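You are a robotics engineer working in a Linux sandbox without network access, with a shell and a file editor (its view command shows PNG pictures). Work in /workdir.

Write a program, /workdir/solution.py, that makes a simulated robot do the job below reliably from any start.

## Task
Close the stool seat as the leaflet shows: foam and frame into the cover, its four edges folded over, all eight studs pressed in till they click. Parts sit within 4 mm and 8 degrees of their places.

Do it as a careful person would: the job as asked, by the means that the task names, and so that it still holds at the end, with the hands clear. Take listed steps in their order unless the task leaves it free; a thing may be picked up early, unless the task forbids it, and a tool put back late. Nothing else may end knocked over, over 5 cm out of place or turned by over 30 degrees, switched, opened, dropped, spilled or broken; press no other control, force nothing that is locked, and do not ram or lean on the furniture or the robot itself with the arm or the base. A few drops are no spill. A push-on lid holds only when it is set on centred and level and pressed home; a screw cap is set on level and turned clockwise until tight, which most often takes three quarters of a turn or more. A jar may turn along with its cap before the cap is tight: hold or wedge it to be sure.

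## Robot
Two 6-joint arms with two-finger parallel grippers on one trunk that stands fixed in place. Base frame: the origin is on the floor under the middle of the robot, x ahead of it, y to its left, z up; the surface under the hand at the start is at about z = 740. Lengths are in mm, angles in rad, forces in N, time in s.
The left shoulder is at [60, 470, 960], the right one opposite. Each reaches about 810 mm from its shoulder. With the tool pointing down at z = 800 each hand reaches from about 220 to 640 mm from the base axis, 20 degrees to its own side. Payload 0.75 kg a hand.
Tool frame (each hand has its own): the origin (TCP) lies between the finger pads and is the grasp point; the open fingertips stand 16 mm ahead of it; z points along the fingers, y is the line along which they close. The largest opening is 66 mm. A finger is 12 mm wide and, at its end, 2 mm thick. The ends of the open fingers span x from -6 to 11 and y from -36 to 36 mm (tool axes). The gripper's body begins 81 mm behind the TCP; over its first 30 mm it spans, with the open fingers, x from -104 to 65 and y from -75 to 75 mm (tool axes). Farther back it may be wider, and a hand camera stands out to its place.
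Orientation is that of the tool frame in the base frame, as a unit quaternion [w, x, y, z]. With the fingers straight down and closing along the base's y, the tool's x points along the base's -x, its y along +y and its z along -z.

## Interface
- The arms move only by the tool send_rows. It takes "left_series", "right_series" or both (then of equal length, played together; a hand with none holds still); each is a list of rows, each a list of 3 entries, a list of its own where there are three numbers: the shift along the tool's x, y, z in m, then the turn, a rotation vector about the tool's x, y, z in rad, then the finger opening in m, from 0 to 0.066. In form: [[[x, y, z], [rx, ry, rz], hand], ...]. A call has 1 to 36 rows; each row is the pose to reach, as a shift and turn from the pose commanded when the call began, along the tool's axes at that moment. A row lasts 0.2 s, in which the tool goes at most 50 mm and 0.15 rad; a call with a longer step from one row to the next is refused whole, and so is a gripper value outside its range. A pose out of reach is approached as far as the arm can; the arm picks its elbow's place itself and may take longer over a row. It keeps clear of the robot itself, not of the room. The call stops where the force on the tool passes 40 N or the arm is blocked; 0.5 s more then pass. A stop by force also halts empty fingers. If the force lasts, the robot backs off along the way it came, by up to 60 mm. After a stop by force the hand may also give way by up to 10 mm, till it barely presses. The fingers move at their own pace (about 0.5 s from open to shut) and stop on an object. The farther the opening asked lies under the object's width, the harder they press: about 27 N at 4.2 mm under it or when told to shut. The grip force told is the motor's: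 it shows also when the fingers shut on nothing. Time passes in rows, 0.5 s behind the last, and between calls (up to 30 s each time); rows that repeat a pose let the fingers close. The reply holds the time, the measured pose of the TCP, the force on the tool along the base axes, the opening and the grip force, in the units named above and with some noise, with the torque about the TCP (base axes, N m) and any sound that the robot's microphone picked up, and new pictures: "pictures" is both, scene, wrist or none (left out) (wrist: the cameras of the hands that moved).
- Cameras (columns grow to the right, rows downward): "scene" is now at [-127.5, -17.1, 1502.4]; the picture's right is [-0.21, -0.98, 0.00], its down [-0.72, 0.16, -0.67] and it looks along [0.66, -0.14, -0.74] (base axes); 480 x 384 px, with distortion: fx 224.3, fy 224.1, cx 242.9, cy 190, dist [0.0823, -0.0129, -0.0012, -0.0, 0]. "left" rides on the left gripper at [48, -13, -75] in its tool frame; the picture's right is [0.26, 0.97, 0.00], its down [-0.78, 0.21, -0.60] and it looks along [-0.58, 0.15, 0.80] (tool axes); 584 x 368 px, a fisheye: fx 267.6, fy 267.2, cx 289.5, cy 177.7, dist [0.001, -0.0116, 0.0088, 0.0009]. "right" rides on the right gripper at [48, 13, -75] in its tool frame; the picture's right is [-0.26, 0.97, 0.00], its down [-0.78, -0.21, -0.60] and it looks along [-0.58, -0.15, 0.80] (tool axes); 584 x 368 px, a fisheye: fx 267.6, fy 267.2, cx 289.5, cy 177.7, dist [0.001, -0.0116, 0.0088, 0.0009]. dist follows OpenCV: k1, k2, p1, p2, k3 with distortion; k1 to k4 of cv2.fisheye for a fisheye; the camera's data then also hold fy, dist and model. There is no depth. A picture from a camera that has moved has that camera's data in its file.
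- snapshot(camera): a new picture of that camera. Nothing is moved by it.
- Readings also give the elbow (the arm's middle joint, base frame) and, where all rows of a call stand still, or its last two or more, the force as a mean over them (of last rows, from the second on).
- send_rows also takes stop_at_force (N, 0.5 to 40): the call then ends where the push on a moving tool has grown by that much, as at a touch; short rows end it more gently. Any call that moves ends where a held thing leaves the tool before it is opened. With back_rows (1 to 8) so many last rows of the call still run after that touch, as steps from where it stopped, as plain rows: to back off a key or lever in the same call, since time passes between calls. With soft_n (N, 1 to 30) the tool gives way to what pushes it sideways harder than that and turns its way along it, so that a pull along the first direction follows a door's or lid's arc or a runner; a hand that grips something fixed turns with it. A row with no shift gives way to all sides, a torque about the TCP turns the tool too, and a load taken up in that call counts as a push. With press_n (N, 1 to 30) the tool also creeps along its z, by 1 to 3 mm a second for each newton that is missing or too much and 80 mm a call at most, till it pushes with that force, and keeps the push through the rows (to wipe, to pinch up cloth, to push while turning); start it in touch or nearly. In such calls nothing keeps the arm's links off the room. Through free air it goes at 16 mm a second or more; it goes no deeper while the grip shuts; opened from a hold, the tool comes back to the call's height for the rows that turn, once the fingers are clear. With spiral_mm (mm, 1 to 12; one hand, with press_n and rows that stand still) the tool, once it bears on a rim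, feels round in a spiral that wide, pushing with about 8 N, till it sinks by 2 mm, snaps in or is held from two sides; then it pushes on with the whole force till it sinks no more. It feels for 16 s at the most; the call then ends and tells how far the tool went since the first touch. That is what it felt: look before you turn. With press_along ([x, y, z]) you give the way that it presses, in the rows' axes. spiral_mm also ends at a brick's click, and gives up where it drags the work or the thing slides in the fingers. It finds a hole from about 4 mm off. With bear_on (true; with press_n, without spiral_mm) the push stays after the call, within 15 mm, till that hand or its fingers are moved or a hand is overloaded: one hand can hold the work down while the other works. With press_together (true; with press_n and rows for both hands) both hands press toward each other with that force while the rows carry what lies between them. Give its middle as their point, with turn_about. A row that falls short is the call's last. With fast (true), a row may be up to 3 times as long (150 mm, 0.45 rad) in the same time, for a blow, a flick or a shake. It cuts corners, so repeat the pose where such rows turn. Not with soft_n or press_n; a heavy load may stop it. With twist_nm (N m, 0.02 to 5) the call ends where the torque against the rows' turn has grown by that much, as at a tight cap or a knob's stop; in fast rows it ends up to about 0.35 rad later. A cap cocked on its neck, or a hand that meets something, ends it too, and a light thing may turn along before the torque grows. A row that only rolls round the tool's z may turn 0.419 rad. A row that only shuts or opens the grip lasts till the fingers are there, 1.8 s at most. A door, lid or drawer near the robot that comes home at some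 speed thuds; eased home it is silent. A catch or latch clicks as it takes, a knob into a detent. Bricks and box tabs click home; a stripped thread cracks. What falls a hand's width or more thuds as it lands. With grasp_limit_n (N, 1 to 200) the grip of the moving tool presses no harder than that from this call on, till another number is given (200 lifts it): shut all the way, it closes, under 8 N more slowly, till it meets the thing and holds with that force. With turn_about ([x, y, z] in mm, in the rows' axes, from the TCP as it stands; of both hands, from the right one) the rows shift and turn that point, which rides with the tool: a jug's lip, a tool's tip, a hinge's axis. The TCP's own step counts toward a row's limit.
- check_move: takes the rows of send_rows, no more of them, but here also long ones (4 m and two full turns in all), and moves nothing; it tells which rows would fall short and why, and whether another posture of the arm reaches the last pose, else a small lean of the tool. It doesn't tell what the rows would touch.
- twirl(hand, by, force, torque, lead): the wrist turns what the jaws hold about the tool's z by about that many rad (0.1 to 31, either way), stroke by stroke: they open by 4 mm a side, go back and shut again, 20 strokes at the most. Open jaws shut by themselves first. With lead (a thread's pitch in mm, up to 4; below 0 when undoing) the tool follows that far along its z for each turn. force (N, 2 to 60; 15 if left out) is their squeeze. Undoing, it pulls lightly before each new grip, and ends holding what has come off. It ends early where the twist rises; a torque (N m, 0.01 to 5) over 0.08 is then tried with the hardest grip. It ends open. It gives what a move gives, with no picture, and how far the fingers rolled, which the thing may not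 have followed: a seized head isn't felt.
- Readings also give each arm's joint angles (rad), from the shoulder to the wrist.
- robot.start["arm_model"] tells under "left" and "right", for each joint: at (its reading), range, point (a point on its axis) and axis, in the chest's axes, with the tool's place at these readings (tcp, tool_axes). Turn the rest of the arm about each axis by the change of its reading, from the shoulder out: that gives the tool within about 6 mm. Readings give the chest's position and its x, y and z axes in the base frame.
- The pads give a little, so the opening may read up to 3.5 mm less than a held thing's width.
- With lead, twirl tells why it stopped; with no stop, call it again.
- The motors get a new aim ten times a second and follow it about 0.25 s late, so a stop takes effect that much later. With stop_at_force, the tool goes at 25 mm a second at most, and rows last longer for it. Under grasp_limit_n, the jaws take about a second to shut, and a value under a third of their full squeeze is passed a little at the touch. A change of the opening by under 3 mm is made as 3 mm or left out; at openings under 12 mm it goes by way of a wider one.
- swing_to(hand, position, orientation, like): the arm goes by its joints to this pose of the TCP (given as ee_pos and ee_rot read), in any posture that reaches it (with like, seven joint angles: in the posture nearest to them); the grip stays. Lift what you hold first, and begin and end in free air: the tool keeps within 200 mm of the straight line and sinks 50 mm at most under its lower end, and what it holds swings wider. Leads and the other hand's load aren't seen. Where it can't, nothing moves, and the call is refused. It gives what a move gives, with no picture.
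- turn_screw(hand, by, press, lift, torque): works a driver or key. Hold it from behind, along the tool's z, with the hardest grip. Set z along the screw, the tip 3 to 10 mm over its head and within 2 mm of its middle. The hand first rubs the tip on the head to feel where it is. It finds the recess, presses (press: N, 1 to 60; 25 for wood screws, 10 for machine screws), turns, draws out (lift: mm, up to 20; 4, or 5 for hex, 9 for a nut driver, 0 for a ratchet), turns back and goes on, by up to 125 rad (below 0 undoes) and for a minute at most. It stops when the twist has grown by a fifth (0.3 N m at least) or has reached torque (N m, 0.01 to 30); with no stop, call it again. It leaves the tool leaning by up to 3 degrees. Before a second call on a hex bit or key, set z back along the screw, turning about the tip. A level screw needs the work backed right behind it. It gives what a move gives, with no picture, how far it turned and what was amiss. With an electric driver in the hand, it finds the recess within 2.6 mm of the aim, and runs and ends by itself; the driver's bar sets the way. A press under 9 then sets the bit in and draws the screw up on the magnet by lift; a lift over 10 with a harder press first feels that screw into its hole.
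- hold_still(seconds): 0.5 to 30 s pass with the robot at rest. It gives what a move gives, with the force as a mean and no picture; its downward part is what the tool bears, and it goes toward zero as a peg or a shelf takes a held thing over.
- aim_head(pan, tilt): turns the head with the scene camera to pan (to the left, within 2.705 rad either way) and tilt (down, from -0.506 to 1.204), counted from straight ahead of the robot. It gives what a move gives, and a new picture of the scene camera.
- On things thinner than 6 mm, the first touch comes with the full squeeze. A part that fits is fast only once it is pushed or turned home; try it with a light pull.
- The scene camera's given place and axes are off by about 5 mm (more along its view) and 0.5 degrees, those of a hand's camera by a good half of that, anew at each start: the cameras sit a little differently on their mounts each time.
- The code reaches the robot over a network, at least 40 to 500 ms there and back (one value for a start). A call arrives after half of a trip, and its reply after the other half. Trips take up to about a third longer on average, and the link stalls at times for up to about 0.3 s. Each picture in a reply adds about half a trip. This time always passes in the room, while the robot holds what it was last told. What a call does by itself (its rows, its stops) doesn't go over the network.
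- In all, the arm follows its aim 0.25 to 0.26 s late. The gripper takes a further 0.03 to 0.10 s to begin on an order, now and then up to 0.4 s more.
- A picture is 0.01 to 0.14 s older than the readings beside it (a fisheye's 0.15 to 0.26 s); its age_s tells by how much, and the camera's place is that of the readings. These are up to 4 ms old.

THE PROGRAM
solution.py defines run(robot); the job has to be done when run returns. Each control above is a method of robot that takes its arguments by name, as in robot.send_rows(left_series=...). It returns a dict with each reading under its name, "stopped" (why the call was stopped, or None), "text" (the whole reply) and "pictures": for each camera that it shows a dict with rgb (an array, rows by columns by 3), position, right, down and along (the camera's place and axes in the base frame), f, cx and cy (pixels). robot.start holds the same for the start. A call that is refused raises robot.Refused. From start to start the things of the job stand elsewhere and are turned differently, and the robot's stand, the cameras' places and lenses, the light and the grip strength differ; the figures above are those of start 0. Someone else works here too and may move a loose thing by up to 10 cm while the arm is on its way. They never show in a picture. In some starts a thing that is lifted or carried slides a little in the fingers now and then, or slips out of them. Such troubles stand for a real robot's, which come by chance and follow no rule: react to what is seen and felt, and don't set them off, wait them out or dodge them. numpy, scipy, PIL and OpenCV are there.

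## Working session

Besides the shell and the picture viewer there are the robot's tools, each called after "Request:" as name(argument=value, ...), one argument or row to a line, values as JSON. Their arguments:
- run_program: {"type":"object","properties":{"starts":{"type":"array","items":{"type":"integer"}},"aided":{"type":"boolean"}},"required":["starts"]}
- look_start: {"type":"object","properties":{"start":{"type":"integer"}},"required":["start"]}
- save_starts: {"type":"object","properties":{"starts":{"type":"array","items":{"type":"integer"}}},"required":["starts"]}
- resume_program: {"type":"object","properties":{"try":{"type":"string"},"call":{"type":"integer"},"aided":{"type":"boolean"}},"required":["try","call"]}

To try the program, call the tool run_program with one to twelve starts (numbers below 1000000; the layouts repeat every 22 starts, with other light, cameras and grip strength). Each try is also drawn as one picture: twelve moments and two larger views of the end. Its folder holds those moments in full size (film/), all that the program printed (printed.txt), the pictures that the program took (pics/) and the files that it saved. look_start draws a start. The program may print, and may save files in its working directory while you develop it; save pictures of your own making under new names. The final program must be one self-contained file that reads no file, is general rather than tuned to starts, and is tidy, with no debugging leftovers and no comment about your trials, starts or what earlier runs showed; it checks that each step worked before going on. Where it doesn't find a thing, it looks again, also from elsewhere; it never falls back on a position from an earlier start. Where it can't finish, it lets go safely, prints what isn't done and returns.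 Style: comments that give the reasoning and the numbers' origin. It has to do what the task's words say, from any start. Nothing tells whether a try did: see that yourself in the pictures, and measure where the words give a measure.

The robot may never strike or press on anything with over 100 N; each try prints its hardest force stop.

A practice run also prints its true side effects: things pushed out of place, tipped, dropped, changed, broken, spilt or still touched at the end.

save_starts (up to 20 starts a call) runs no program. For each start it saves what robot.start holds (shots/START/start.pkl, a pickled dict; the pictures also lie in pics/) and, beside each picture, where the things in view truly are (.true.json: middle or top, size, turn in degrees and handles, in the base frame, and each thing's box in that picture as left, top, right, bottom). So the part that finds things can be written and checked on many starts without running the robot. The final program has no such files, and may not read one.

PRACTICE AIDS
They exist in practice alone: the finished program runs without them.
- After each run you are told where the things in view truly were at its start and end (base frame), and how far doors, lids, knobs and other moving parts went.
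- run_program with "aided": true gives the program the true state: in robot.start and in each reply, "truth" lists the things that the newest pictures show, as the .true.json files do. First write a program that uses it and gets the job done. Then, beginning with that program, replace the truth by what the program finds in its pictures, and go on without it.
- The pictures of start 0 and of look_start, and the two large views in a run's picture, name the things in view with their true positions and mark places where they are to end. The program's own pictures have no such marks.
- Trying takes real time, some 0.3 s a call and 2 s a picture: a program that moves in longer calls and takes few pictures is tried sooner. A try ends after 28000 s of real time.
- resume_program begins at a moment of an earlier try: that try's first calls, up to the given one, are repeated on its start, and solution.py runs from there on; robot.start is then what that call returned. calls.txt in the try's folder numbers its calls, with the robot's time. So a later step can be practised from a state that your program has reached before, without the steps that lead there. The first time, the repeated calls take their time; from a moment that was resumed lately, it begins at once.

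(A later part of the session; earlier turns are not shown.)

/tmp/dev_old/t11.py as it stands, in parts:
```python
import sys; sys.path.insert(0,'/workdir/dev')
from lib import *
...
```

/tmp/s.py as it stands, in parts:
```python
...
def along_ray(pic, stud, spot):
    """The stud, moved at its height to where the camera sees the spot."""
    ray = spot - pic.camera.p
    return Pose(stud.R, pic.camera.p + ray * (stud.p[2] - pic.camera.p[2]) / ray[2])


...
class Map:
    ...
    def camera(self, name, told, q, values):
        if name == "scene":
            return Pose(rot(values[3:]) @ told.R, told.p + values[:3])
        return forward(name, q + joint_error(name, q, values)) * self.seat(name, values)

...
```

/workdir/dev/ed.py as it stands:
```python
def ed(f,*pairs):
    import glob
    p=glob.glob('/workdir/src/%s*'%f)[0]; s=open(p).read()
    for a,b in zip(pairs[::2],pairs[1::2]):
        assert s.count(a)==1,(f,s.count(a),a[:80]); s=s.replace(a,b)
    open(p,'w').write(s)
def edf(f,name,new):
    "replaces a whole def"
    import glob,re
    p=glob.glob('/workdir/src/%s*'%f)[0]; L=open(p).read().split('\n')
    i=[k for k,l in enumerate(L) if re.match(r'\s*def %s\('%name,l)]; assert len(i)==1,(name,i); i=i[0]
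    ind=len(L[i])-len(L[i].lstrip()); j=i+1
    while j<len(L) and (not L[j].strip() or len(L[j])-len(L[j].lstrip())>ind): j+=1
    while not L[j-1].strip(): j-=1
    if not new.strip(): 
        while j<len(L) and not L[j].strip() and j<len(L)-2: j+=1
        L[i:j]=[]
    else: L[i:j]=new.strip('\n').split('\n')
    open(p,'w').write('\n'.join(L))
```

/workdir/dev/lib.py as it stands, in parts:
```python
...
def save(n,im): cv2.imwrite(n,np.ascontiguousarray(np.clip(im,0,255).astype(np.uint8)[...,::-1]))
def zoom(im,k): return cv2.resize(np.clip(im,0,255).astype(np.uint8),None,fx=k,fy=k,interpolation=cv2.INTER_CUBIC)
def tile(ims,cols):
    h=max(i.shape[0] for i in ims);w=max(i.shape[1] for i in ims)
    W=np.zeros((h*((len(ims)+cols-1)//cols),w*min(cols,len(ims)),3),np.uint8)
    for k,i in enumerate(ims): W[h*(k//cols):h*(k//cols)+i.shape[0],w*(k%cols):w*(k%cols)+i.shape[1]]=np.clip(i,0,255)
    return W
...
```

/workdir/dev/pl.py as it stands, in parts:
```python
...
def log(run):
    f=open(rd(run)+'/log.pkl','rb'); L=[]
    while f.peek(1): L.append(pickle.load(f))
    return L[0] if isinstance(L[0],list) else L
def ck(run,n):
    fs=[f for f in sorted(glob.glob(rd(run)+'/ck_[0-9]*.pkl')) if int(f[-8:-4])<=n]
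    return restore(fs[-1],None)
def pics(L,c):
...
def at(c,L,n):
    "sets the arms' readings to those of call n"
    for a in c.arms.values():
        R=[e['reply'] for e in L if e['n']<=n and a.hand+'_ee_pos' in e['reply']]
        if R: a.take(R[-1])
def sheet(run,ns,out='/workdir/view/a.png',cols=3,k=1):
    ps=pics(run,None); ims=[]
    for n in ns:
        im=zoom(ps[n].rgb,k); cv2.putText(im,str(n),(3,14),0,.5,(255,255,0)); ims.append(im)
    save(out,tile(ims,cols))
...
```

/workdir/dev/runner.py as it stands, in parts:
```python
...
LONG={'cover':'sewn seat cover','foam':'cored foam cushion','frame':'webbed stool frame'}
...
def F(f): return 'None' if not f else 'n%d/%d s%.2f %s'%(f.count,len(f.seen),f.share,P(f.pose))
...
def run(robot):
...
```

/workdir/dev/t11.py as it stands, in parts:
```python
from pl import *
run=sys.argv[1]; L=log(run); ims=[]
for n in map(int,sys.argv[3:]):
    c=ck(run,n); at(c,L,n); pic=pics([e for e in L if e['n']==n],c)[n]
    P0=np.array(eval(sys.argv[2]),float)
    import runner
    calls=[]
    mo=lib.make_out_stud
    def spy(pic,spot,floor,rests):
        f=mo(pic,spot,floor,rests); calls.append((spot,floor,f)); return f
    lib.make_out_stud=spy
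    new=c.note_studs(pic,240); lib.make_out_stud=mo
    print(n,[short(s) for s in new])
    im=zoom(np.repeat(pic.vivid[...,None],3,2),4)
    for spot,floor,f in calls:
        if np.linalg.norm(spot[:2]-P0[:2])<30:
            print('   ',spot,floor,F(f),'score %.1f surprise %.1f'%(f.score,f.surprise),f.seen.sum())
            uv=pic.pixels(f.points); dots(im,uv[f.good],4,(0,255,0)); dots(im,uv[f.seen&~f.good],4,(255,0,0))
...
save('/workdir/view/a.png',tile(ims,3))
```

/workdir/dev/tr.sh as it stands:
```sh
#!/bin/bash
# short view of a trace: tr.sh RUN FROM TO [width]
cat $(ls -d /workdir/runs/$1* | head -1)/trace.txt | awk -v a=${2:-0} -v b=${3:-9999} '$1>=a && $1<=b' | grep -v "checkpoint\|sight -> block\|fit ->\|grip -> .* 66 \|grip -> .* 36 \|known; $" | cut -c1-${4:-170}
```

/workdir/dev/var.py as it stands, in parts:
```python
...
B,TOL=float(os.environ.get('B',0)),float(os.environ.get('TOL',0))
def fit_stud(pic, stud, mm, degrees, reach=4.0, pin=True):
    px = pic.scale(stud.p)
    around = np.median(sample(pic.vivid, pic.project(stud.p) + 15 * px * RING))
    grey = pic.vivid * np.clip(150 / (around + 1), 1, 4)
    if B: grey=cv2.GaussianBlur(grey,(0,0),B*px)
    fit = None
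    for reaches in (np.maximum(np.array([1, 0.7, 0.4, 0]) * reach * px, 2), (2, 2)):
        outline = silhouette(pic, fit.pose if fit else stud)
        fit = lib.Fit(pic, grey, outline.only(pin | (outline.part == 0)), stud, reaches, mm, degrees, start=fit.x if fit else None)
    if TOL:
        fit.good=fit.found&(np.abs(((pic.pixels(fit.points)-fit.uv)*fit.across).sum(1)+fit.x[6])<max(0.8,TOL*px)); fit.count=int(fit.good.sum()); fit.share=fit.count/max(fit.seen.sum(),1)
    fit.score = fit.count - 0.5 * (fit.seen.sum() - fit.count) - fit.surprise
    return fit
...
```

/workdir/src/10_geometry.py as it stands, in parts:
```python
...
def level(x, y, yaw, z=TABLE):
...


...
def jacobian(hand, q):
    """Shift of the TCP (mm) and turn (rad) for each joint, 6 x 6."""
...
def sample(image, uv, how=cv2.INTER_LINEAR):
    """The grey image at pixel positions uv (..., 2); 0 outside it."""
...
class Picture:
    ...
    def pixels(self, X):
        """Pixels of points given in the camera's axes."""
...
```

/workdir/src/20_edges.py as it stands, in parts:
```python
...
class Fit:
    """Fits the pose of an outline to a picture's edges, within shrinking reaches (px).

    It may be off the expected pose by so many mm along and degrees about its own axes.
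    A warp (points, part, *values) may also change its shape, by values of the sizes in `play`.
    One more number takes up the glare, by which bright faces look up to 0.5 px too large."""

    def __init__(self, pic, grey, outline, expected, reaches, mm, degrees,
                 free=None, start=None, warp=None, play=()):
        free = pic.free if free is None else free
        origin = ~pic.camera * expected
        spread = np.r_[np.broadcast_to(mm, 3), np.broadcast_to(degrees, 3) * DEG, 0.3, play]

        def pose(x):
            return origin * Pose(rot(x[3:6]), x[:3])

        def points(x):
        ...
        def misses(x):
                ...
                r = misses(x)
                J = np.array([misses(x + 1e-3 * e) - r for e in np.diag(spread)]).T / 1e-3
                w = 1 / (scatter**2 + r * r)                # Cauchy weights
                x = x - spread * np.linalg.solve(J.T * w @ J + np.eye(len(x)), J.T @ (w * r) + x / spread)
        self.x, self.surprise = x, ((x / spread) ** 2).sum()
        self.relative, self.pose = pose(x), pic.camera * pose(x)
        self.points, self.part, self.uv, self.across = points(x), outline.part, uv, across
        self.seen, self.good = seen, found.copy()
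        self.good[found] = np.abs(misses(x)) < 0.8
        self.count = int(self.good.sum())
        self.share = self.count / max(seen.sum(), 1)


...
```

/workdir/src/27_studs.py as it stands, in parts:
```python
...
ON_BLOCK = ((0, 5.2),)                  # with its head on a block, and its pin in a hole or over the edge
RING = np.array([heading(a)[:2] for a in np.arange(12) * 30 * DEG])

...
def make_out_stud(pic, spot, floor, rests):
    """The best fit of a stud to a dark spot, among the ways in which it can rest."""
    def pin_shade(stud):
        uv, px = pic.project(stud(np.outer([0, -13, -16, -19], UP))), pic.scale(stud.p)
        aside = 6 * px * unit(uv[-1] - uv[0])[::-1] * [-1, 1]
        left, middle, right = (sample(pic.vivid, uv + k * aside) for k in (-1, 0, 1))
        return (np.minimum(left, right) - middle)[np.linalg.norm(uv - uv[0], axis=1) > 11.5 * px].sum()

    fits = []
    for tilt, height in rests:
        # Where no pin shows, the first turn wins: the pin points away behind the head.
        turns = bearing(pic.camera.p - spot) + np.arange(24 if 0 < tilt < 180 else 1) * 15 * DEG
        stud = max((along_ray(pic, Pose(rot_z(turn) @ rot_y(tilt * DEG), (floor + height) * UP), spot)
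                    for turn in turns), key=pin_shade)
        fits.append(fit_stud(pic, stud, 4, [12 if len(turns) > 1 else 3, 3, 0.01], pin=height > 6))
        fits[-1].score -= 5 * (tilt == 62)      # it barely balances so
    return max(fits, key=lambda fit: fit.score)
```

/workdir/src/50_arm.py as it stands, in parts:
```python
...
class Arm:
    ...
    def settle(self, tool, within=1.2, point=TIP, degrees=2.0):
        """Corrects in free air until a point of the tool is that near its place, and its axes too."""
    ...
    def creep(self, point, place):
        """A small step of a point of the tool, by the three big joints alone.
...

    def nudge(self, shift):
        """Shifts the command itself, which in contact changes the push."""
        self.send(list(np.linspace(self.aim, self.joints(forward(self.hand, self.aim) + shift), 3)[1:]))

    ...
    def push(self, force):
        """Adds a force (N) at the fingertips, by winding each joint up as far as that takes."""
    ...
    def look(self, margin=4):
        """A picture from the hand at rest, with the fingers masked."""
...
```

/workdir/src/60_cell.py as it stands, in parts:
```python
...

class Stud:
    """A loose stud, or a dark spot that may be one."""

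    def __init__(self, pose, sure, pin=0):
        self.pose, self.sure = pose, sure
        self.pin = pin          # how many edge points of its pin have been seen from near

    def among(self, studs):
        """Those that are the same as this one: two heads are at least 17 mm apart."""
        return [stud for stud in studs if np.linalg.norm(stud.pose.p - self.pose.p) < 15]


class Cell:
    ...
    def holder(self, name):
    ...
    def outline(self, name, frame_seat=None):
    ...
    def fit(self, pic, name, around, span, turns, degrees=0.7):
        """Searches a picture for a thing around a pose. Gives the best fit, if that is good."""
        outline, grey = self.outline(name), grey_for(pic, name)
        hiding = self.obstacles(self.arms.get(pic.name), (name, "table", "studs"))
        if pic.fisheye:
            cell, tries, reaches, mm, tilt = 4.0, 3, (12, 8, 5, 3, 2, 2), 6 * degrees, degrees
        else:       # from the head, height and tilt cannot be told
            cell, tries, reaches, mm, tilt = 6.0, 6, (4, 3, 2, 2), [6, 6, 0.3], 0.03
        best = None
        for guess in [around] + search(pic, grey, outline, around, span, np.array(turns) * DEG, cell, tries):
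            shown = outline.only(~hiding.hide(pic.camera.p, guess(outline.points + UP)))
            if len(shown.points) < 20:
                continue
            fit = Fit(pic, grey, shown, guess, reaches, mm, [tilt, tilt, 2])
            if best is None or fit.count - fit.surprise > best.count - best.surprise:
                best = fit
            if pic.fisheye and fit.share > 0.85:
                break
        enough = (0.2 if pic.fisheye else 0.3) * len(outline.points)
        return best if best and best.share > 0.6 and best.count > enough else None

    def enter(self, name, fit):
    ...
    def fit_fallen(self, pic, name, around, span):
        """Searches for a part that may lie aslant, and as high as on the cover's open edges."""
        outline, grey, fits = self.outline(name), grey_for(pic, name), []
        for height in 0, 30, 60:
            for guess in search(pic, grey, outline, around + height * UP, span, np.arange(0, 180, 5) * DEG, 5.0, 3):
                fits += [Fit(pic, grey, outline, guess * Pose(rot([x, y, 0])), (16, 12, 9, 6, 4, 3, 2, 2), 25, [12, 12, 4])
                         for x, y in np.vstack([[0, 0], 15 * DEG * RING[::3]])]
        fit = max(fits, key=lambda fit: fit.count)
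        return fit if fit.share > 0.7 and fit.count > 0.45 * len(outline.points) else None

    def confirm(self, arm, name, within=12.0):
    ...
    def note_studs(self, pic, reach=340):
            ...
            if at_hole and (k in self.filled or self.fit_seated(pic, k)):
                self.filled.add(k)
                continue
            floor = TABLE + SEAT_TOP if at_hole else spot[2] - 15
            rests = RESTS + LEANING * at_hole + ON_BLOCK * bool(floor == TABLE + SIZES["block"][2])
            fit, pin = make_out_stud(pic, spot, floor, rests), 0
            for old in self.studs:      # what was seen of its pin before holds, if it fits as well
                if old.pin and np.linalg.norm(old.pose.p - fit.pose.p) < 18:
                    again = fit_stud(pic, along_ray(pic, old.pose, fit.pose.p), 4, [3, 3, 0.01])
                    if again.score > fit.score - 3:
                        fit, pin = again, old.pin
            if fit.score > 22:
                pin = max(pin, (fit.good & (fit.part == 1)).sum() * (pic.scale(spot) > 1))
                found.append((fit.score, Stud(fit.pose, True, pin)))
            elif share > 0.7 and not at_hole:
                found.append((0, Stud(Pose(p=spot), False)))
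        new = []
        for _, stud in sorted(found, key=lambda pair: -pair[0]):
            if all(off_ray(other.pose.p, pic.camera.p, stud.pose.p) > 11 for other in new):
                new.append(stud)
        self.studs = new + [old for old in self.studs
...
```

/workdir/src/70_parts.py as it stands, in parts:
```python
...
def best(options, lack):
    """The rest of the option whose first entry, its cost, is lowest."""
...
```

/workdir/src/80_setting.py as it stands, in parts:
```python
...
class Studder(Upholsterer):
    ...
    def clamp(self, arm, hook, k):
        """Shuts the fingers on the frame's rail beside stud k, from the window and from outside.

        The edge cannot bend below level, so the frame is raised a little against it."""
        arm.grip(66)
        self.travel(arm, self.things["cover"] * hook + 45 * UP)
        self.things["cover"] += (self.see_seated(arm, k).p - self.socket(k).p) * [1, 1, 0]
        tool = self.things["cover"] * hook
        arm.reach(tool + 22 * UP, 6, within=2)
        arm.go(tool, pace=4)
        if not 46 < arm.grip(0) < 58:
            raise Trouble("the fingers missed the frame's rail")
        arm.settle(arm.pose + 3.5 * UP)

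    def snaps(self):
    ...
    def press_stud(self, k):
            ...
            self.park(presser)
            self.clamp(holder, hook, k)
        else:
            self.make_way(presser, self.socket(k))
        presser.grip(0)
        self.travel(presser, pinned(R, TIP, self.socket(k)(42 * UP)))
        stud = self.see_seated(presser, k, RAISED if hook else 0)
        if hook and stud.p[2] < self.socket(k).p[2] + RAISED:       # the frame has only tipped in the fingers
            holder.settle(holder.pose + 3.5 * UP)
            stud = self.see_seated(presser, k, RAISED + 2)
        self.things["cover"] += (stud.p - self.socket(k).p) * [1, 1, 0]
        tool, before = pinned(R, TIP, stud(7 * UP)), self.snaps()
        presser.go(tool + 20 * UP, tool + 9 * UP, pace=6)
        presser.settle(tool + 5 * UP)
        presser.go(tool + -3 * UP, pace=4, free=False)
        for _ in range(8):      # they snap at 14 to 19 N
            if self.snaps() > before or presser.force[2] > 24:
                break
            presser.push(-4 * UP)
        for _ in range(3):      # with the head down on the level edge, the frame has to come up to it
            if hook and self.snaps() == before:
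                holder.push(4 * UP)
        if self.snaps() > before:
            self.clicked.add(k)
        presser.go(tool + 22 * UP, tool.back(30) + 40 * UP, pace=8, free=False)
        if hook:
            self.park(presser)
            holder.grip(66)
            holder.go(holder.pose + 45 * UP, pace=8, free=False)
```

```bash
cd /workdir; cat > /tmp/e.py <<'E'
import sys; sys.path.insert(0,'/workdir/dev')
from ed import *
ed('20','free=None, start=None, warp=None, play=()):','free=None, start=None, warp=None, play=(), near=0.8):',
 'np.abs(misses(x)) < 0.8','np.abs(misses(x)) < near',
 '''    One more number takes up the glare, by which bright faces look up to 0.5 px too large."""''','''    One more number takes up the glare, by which bright faces look up to 0.5 px too large.
    The good points are those that end `near` (px) an edge."""''')
ed('27','def fit_stud(pic, stud, mm, degrees, reach=4.0, pin=True):','def fit_stud(pic, stud, mm, degrees, reach=4.0, pin=True, near=0.0):',
'''                  start=fit.x if fit else None)''','''                  start=fit.x if fit else None, near=max(0.8, near * px))''',
'''        fits.append(fit_stud(pic, stud, 4, [12 if len(turns) > 1 else 3, 3, 0.01], pin=height > 6))''',
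'''        fits.append(fit_stud(pic, stud, 4, [12 if len(turns) > 1 else 3, 3, 0.01], pin=height > 6, near=BLUR))''',
'''RING = np.array(''','''BLUR = 0.6                              # how far grain and shade shift the edge of a stud on the table
RING = np.array(''')
ed('60','''                    again = fit_stud(pic, along_ray(pic, old.pose, fit.pose.p), 4, [3, 3, 0.01])
''','''                    again = max((fit_stud(pic, guess, 4, [3, 3, 0.01], near=BLUR)
                                 for guess in (old.pose, along_ray(pic, old.pose, fit.pose.p))), key=lambda f: f.score)
''','''            if fit.score > 22:
''','''            if fit.score > (12 if pin else 22):
''')
ed('50','''    def nudge(self, shift):''','''    def heave(self, height):
        """Raises a load by the shoulder alone, about 1 N a step.

        The elbow of a stretched arm would only wind up against its friction."""
        goal = self.pose.p[2] + height
        for _ in range(12):
            if self.pose.p[2] < goal:
                way = jacobian(self.hand, self.q)[:3, 1]
                self.creep(np.zeros(3), self.pose.p + 2.5 * way / way[2])

    def nudge(self, shift):''')
ed('80','''        arm.settle(arm.pose + 3.5 * UP)
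''','''        arm.heave(2.5)
''','''            holder.settle(holder.pose + 3.5 * UP)
''','''            holder.heave(2)
''','''        for _ in range(3):      # with the head down on the level edge, the frame has to come up to it
            if hook and self.snaps() == before:
                holder.push(4 * UP)
''','''        if hook and self.snaps() == before:     # with the head down on the level edge, the frame has to come up
            holder.heave(2)
''')
E
python3 /tmp/e.py; cd dev; OMP_NUM_THREADS=1 python3 t11.py 064_start45 "(573,253,760)" 484 493 499 527 554 624 | grep -v "^  "; cd ..; dev/tr.sh 064_start48 85 260 170 | grep -v "grip ->"
```

```text
484 ['stud(572.9 254.0 760.7 y175.9 t5.5) sure=True pin=5']
493 ['stud(573.3 251.8 763.5 y-107.9 t5.9) sure=True pin=6']
499 ['stud(577.0 254.0 755.0 y0.0 t0.0) sure=False pin=0']
527 ['stud(573.0 253.4 760.0 y170.3 t0.6) sure=True pin=1']
554 ['stud(572.3 253.4 761.3 y-172.7 t2.9) sure=True pin=4']
624 []
  88   watch right foam
  90     sight -> cover n94/182 s0.99 (407.8 -55.4 739.7 y96.2 t0.1)T(409 -54 764 y-84 t0)
  90   see_load -> n66/73 s0.90 (403.5 -54.1 836.3 y96.4 t1.5)T(406 -54 858 y-84 t1) rel(1.6 4.3 96.6 y0.2 t1.4) F[-10.   23.2  -1.4]
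  92   !! DROPPED foam [417.14 -53.72 838.38] width 0.00 put_in
  92 TROUBLE in put_in the foam has slipped out of the fingers
  92 recover
  98   locate -> cover(406.4 -55.1 740.2 y96.1 t0.0)T(409 -54 764 y-84 t0) frame(340.3 -466.8 740.0 y173.4 t0.0)T(344 -467 750 y174 t0)
  98 put_in foam
  98   seek foam
 106   sight -> cover n183/274 s1.00 (408.1 -55.0 739.3 y96.0 t0.3)T(409 -54 764 y-84 t0)
 106 put_in frame
 107   locate -> frame(340.2 -466.8 740.1 y173.4 t0.0)T(344 -467 750 y174 t0) cover(406.4 -55.0 740.1 y96.1 t0.0)T(409 -54 764 y-84 t0)
 107   take_part frame
 109     sight -> frame n157/334 s0.99 (340.3 -468.0 740.0 y173.3 t0.3)T(344 -467 750 y174 t0)
 112     sight -> frame NoneT(368 -422 750 y174 t0)
 113     sight -> frame NoneT(368 -422 750 y174 t0)
 113   TROUBLE in take_part the frame is not where it was
 113 recover
 118   locate -> cover(406.4 -55.1 740.2 y96.1 t0.0)T(409 -54 764 y-84 t0) frame(365.5 -422.0 740.0 y173.4 t0.0)T(368 -422 750 y174 t0)
 118 put_in frame
 119   locate -> frame(365.5 -422.0 740.0 y173.3 t0.0)T(368 -422 750 y174 t0) cover(406.4 -55.1 740.2 y96.1 t0.0)T(409 -54 764 y-84 t0)
 119   take_part frame
 121     sight -> frame n158/334 s0.99 (365.0 -423.0 740.0 y173.3 t0.3)T(368 -422 750 y174 t0)
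 123     sight -> frame n128/334 s0.99 (365.5 -422.8 740.0 y173.4 t0.5)T(368 -422 750 y174 t0)
 130   !! heard None stopped stopped in row 22 (right hand): the held thing left the tool; the commanded pose is now the measured one put_in
 130 TROUBLE in put_in the frame has slipped out of the fingers
 130 recover
 135   locate -> cover(405.8 -55.2 740.1 y95.8 t0.0)T(409 -54 764 y-84 t0)
 135 put_in frame
 135   seek frame
 155   TROUBLE in seek the frame is not to be seen
 155 recover
 159   locate -> cover(405.7 -55.2 740.1 y95.9 t0.0)T(409 -54 764 y-84 t0)
 159 put_in frame
 159   seek frame
 178   TROUBLE in seek the frame is not to be seen
 178 recover
 182   locate -> cover(405.8 -55.1 740.2 y95.8 t0.0)T(409 -54 764 y-84 t0)
 182 put_in frame
 182   seek frame
 186   sight -> cover n140/263 s0.65 (406.9 -56.3 736.8 y96.2 t1.1)T(409 -54 764 y-84 t0)
 186   take_part frame
 188     sight -> frame NoneT(422 -75 802 y-90 t0)
 189     sight -> frame n179/208 s0.86 (420.7 -76.7 791.5 y90.2 t0.4)T(422 -75 802 y-90 t0)
 192     sight -> frame NoneT(422 -75 802 y-90 t0)
 193     sight -> frame n184/203 s0.91 (420.8 -76.8 791.6 y90.3 t0.4)T(422 -75 802 y-90 t0)
 199   watch left frame
 201     sight -> cover n88/138 s0.98 (408.3 -53.3 738.2 y96.1 t0.7)T(409 -54 764 y-84 t0)
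 201   see_load -> n263/300 s0.99 (403.2 -57.0 836.0 y95.6 t1.5)T(405 -57 845 y-84 t1) rel(-2.1 6.2 97.7 y-0.5 t0.7) F[ 1.3  2.7 -0.4]
 205     sight -> cover n125/214 s0.89 (408.2 -53.4 738.9 y95.9 t1.0)T(409 -54 764 y-84 t0)
 205   see_load -> n228/297 s0.87 (410.0 -52.9 819.2 y96.4 t0.8)T(412 -52 828 y-83 t1) rel(1.4 -1.1 80.3 y0.5 t0.4) F[ 1.6  1.2 -9.1]
 212     sight -> cover n150/242 s0.92 (408.0 -52.8 738.9 y95.8 t0.9)T(409 -54 764 y-84 t0)
 212   see_load -> n246/293 s0.95 (407.9 -53.8 795.1 y95.5 t1.2)T(411 -53 804 y-84 t1) rel(-0.2 0.5 56.1 y-0.3 t0.3) F[  0.    0.  -11.8]
 214     sight -> cover n147/230 s0.93 (408.4 -52.3 739.2 y95.7 t0.9)T(410 -54 764 y-84 t0)
 214   see_load -> n253/294 s0.97 (408.1 -52.4 786.2 y95.6 t0.9)T(410 -52 795 y-84 t1) rel(0.7 0.7 47.0 y-0.1 t0.2) F[-0.5 -0.3  4.1]
 214 TROUBLE in put_in the frame has not gone right into the cover
 214 recover
 220   locate -> cover(405.6 -54.8 739.9 y95.9 t0.0)T(410 -54 764 y-84 t0)
 220 put_in frame
 221   watch left frame
 223     sight -> cover n96/174 s0.94 (407.8 -53.5 738.3 y96.0 t0.9)T(410 -54 764 y-84 t0)
 223   see_load -> n248/293 s0.96 (406.3 -59.3 830.1 y95.5 t3.1)T(409 -58 839 y-84 t3) rel(-4.9 3.4 91.7 y-0.5 t3.1) F[ -6.4 -11.7  -4.8]
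 235     sight -> cover n117/225 s0.84 (408.1 -52.7 738.5 y95.9 t0.9)T(410 -54 764 y-84 t0)
 235   see_load -> n219/294 s0.86 (407.2 -55.2 815.9 y96.5 t0.6)T(410 -54 825 y-83 t1) rel(-1.2 1.6 77.5 y0.6 t0.7) F[ 3.5  4.4 -1.9]
 241     sight -> cover n139/232 s0.94 (408.1 -52.3 738.2 y95.9 t0.9)T(410 -54 764 y-84 t0)
 241   see_load -> n247/292 s0.97 (408.6 -52.5 795.4 y95.6 t1.3)T(411 -52 805 y-84 t1) rel(0.7 -0.3 57.2 y-0.3 t0.3) F[  0.   -1.3 -10.6]
 243     sight -> cover n141/227 s0.97 (408.0 -52.3 737.9 y95.9 t0.9)T(410 -54 764 y-84 t0)
 243   see_load -> n236/292 s0.93 (407.9 -53.0 784.6 y95.7 t0.6)T(410 -53 794 y-84 t1) rel(0.0 0.5 46.7 y-0.2 t0.3) F[1.  0.2 3.3]
 247 fold 1
 247   draw_cover [406.   0. 740.]
 250     sight -> cover n79/374 s0.64 (409.2 -51.8 739.0 y97.1 t1.0)T(409 -53 764 y-84 t0)
 259     locate -> cover(399.8 -2.2 740.1 y90.6 t0.0)T(403 -1 764 y-89 t0)
```

```bash
cd /workdir/dev; python3 - <<'E'
from pl import *
L=log('064_start48'); ps=pics([e for e in L if 130<=e['n']<=193],None); print([(n,p.name) for n,p in ps.items()])
ns=list(ps); ns=ns[:5]+[n for n in ns if n in (186,188,192)]
ims=[]
for n in ns:
    im=zoom(ps[n].rgb,0.75); cv2.putText(im,str(n),(3,14),0,.5,(255,255,0)); ims.append(im)
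save('/workdir/view/a.png',tile(ims,3))
E
```

```text
[(135, 'scene'), (138, 'right'), (140, 'right'), (142, 'right'), (144, 'right'), (146, 'right'), (149, 'left'), (151, 'left'), (153, 'left'), (155, 'left'), (159, 'scene'), (161, 'right'), (163, 'right'), (165, 'right'), (167, 'right'), (169, 'right'), (172, 'left'), (174, 'left'), (176, 'left'), (178, 'left'), (182, 'scene'), (184, 'right'), (186, 'right'), (188, 'right'), (189, 'scene'), (192, 'right'), (193, 'scene')]
```

View /workdir/view/a.png

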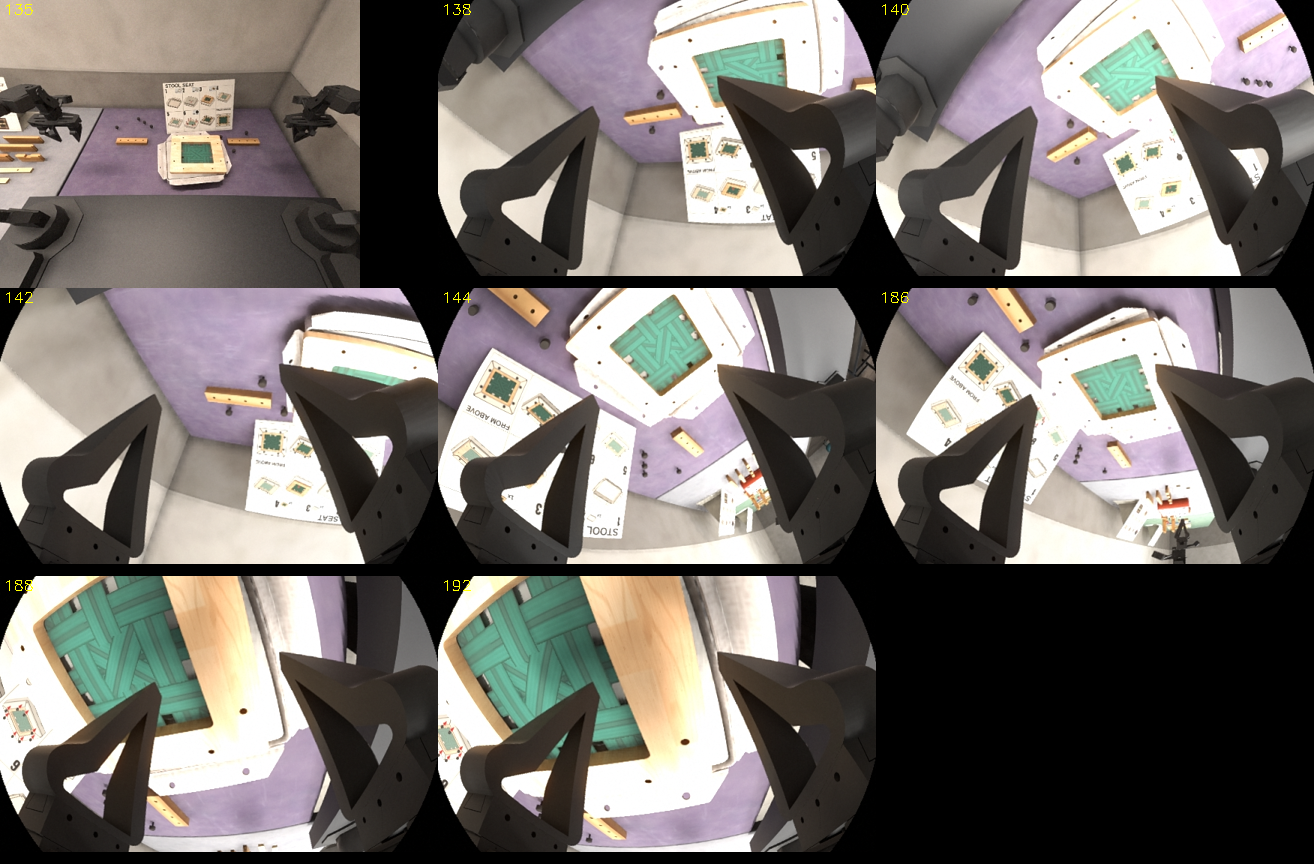

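```bash
cd /workdir; cat > /tmp/e.py <<'E'
import sys; sys.path.insert(0,'/workdir/dev')
from ed import *
ed('60','''class Stud:
''','''def convincing(pic, fit, share, count):
    """Whether a share of an outline's points in view lie on edges, and a share (count) of all.

    Where the picture is burnt out no edge can show, as between the cover and a part on it."""
    burnt = sample(cv2.erode(pic.rgb[..., 0], np.ones((5, 5))), pic.pixels(fit.points)) > 240
    return fit.count > share * (fit.good | fit.seen & ~burnt).sum() and fit.count > count


class Stud:
''','''        enough = (0.2 if pic.fisheye else 0.3) * len(outline.points)
        return best if best and best.share > 0.6 and best.count > enough else None
''','''        enough = (0.2 if pic.fisheye else 0.3) * len(outline.points)
        return best if best and convincing(pic, best, 0.6, enough) else None
''','''        return fit if fit.share > 0.7 and fit.count > 0.45 * len(outline.points) else None
''','''        return fit if convincing(pic, fit, 0.7, 0.35 * len(outline.points)) else None
''','''    """Whether a share of an outline's points in view lie on edges, and a share (count) of all.
''','''    """Whether that share of an outline's points in view lie on edges, and that many.
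''')
E
python3 /tmp/e.py; cd dev; cat > t13.py <<'E'
from pl import *
from multiprocessing import Pool
def work(run):
    cv2.setNumThreads(1); L=log(run); out=[]
    for e in L:
        if not e['tag'].endswith('seek') or not e['reply'].get('pictures'): continue
        n=e['n']; c=ck(run,n); at(c,L,n); pic=pics([e],c)[n]; name='frame' if c.inside else 'foam'
        T=[t for x in L if x['n']<=n for t in (x['reply'].get('truth') or []) if t.get('name')==LONG[name]][-1]
        R=[]; cv=lib.convincing
        def spy(pic,fit,s,k):
            burnt = sample(cv2.erode(pic.rgb[..., 0], np.ones((5, 5))), pic.pixels(fit.points)) > 240
            R.append((fit,fit.count/(fit.good | fit.seen & ~burnt).sum())); return cv(pic,fit,s,k)
        lib.convincing=spy
        a=c.arms[pic.name]; look=pic.camera.p+a.pose.R@VIEW*420
        f=c.fit_fallen(pic,name,level(420,round(look[1]/120)*120,0),(190,110)); lib.convincing=cv
        g,s=R[0]; out.append('%s %d %s y%d %s s%.2f %s err %s T t%g'%(run[-2:],n,name,round(look[1]/120)*120,'OK ' if f else '-  ',s,F(g),g.pose(SIZES[name][2]/2*UP)-T['centre'],T['tilt']))
    return out
if __name__=='__main__':
    for o in Pool(2).map(work,sys.argv[1:],1): print('\n'.join(o))
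E
OMP_NUM_THREADS=1 python3 t13.py 064_start{44,45,46,47,48,49,50,51,52,53}
```

```text
44 112 foam y120 OK  s0.97 n174/234 s0.97 (383.4 242.0 738.3 y7.3 t0.2) err [-1.63  3.91 -1.73] T t0
45 131 frame y-120 OK  s0.98 n227/334 s0.86 (409.8 -16.9 783.2 y91.8 t0.2) err [ 4.79 -4.94 -0.85] T t0
46 136 frame y-120 OK  s0.93 n246/334 s0.93 (413.4 1.6 782.4 y85.0 t0.3) err [ 7.37  2.62 -1.55] T t0
47 133 frame y-240 OK  s0.94 n209/334 s0.77 (420.3 -121.8 799.5 y68.2 t5.3) err [ 0.76 -2.07 -0.51] T t5
48 101 foam y120 OK  s0.71 n132/234 s0.58 (379.4 11.5 779.2 y5.7 t1.8) err [-30.59  66.15  35.19] T t0
48 103 foam y240 -   s0.43 n85/234 s0.43 (644.3 82.3 772.1 y104.5 t11.6) err [233.09 132.42  27.7 ] T t0
48 106 frame y0 -   s0.80 n116/334 s0.39 (427.8 -67.6 804.7 y5.8 t0.3) err [ 83.73 399.45  64.71] T t0
48 138 frame y-240 -   s0.36 n98/334 s0.33 (340.9 -266.7 875.0 y84.5 t21.3) err [ -77.47 -191.34   82.36] T t0
48 140 frame y-120 OK  s0.83 n130/334 s0.46 (420.0 -76.6 792.6 y90.1 t0.4) err [-2.02 -1.54  0.56] T t0
48 142 frame y-360 -   s0.35 n114/334 s0.34 (528.6 -372.0 828.1 y173.3 t6.2) err [ 107.61 -296.49   36.02] T t0
48 144 frame y0 OK  s0.87 n183/334 s0.66 (420.7 -76.5 791.7 y90.2 t0.5) err [-1.42 -1.5  -0.31] T t0
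48 146 frame y-480 -   s0.24 n69/334 s0.24 (348.6 -390.2 818.3 y-0.1 t0.4) err [ -73.4  -315.14   26.25] T t0
48 149 frame y120 -   s0.41 n120/334 s0.38 (580.0 20.5 804.1 y90.8 t7.0) err [159.24  95.45  12.03] T t0
48 151 frame y240 -   s0.26 n87/334 s0.26 (486.3 237.5 703.2 y88.1 t2.3) err [ 64.59 312.81 -88.84] T t0
48 153 frame y360 -   s0.25 n82/334 s0.25 (327.9 392.8 804.6 y2.8 t21.1) err [-93.91 471.4   11.91] T t0
48 155 frame y480 -   s0.29 n83/334 s0.29 (286.9 454.3 710.1 y-0.5 t0.6) err [-135.2   529.18  -81.92] T t0
48 161 frame y-240 -   s0.33 n96/334 s0.29 (639.4 -315.8 763.6 y85.7 t8.0) err [ 216.21 -240.16  -28.51] T t0
48 163 frame y-120 OK  s0.93 n154/334 s0.58 (419.7 -75.6 791.0 y90.2 t0.5) err [-2.37 -0.59 -1.04] T t0
48 165 frame y-360 -   s0.28 n91/334 s0.28 (325.2 -394.3 795.8 y-0.1 t0.4) err [ -96.84 -319.26    3.77] T t0
48 167 frame y0 OK  s0.94 n187/334 s0.61 (421.1 -76.1 791.6 y90.1 t0.5) err [-0.96 -1.03 -0.38] T t0
48 169 frame y-480 -   s0.24 n80/334 s0.24 (314.0 -495.8 737.8 y-0.6 t4.7) err [-107.97 -421.59  -54.25] T t0
48 172 frame y120 -   s0.48 n128/334 s0.39 (419.8 -34.7 791.4 y91.5 t7.4) err [-2.37 39.   -0.67] T t0
48 174 frame y240 -   s0.26 n86/334 s0.26 (481.1 254.5 702.0 y89.0 t7.0) err [ 60.26 329.64 -90.12] T t0
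48 176 frame y360 -   s0.27 n85/334 s0.27 (343.6 316.3 826.1 y3.2 t9.8) err [-78.08 392.96  33.94] T t0
48 178 frame y480 -   s0.38 n89/334 s0.38 (564.0 369.4 789.8 y98.6 t17.4) err [144.74 443.22  -2.7 ] T t0
48 184 frame y-240 -   s0.34 n95/334 s0.28 (444.6 -338.3 749.2 y94.8 t4.5) err [  22.95 -264.06  -42.83] T t0
48 186 frame y-120 OK  s0.93 n211/334 s0.72 (420.0 -76.5 791.6 y90.2 t0.4) err [-2.05 -1.51 -0.41] T t0
49 140 frame y-120 -   s0.54 n138/334 s0.45 (411.9 -48.0 758.3 y90.4 t0.3) err [ 57.94 324.98  18.29] T t0
49 142 frame y-240 OK  s1.00 n320/334 s1.00 (346.2 -376.5 740.6 y174.3 t0.2) err [-7.8  -3.51  0.64] T t0
50 98 foam y120 OK  s0.89 n150/234 s0.89 (377.7 203.7 781.1 y39.4 t12.9) err [-9.17  0.2  -0.42] T t13
50 110 foam y120 -   s0.56 n83/234 s0.56 (331.0 17.2 812.5 y-0.8 t3.9) err [ -38.77 -285.18   59.5 ] T t4
50 113 foam y0 -   s0.46 n87/234 s0.46 (363.0 -29.1 771.0 y89.7 t0.1) err [  -6.98 -330.05   17.96] T t4
50 116 foam y240 OK  s1.00 n222/234 s1.00 (361.9 302.9 751.9 y40.7 t3.9) err [-9.46  1.88 -1.19] T t4
51 102 foam y120 OK  s0.93 n167/234 s0.81 (394.8 6.7 741.6 y88.3 t0.3) err [-3.26 -3.31 -2.44] T t0
52 141 frame y-240 -   s0.24 n76/334 s0.23 (503.5 -332.4 711.4 y82.0 t8.0) err [  92.92 -326.21  -72.75] T t0
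52 143 frame y-120 OK  s0.96 n204/334 s0.78 (405.0 -6.0 785.0 y90.2 t0.5) err [-6.94 -0.07  1.01] T t0
53 143 frame y-240 OK  s0.98 n290/334 s0.88 (456.4 -273.9 783.4 y153.1 t14.8) err [-0.65 -3.44  0.11] T t15
```

```bash
cd /workdir; ls; ls src dev runs | head -150; wc -l src/*.py
```

```text
dev
pics
runs
shots
solution.py
src
start0
view
dev:
__pycache__
build.py
e.py
ed.py
ev.py
ev2.py
exp.py
exp_drop.py
exp_full.py
held.pkl
lay.py
lib.py
mk.py
mk2.py
mk3.py
ms.py
pl.py
runner.py
sheet.py
solution_062.py
stub.py
studs.pkl
studs2.pkl
t1.py
t10.py
t11.py
t12.py
t13.py
t2.py
t3.py
t4.py
t5.py
t6.py
t7.py
t8.py
t9.py
tr.sh
var.py

runs:
002_start1
003_start3
004_start3
005_start3
006_start3
006_start7
007_start14
008_start14
009_start0
009_start3
010_start0
011_start3
012_start3
013_start3
014_start3
015_start3
016_start3
017_start3
018_start3
019_start3
020_start3
021_start3
022_start3
023_start3
024_start3
025_start3
026_start3
027_start3
028_start3
029_start3
030_start3
031_start3
032_start3
033_start3
034_start3
035_start3
036_start3
037_start3
038_start3
039_start19
039_start6
039_start8
039_start9
040_start3
041_start3
042_start3
043_start3
044_start3
045_start3
046_start3
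047_start3
048_start3
049_start3
050_start3
051_start3
052_start3
053_start3
054_start3
055_start0
055_start1
056_start1
056_start19
056_start5
056_start6
056_start8
056_start9
057_start1
057_start10
057_start11
057_start15
057_start17
057_start19
057_start2
057_start4
057_start5
057_start6
057_start7
057_start9
058_start0
058_start1
058_start11
058_start12
058_start13
058_start15
058_start16
058_start18
058_start3
058_start5
058_start6
058_start8
059_start18
060_start18
061_start13
061_start14
061_start18
061_start23
061_start24
061_start26
061_start29
061_start31
061_start32
061_start39
061_start41
061_start5
062_start100
062_start101
063_start41
064_start44
064_start45
   241 src/10_geometry.py
   152 src/20_edges.py
    79 src/25_shapes.py
    98 src/27_studs.py
   119 src/30_map.py
    91 src/40_room.py
   210 src/50_arm.py
   529 src/60_cell.py
   345 src/70_parts.py
   404 src/80_setting.py
   105 src/90_job.py
  2373 total
```

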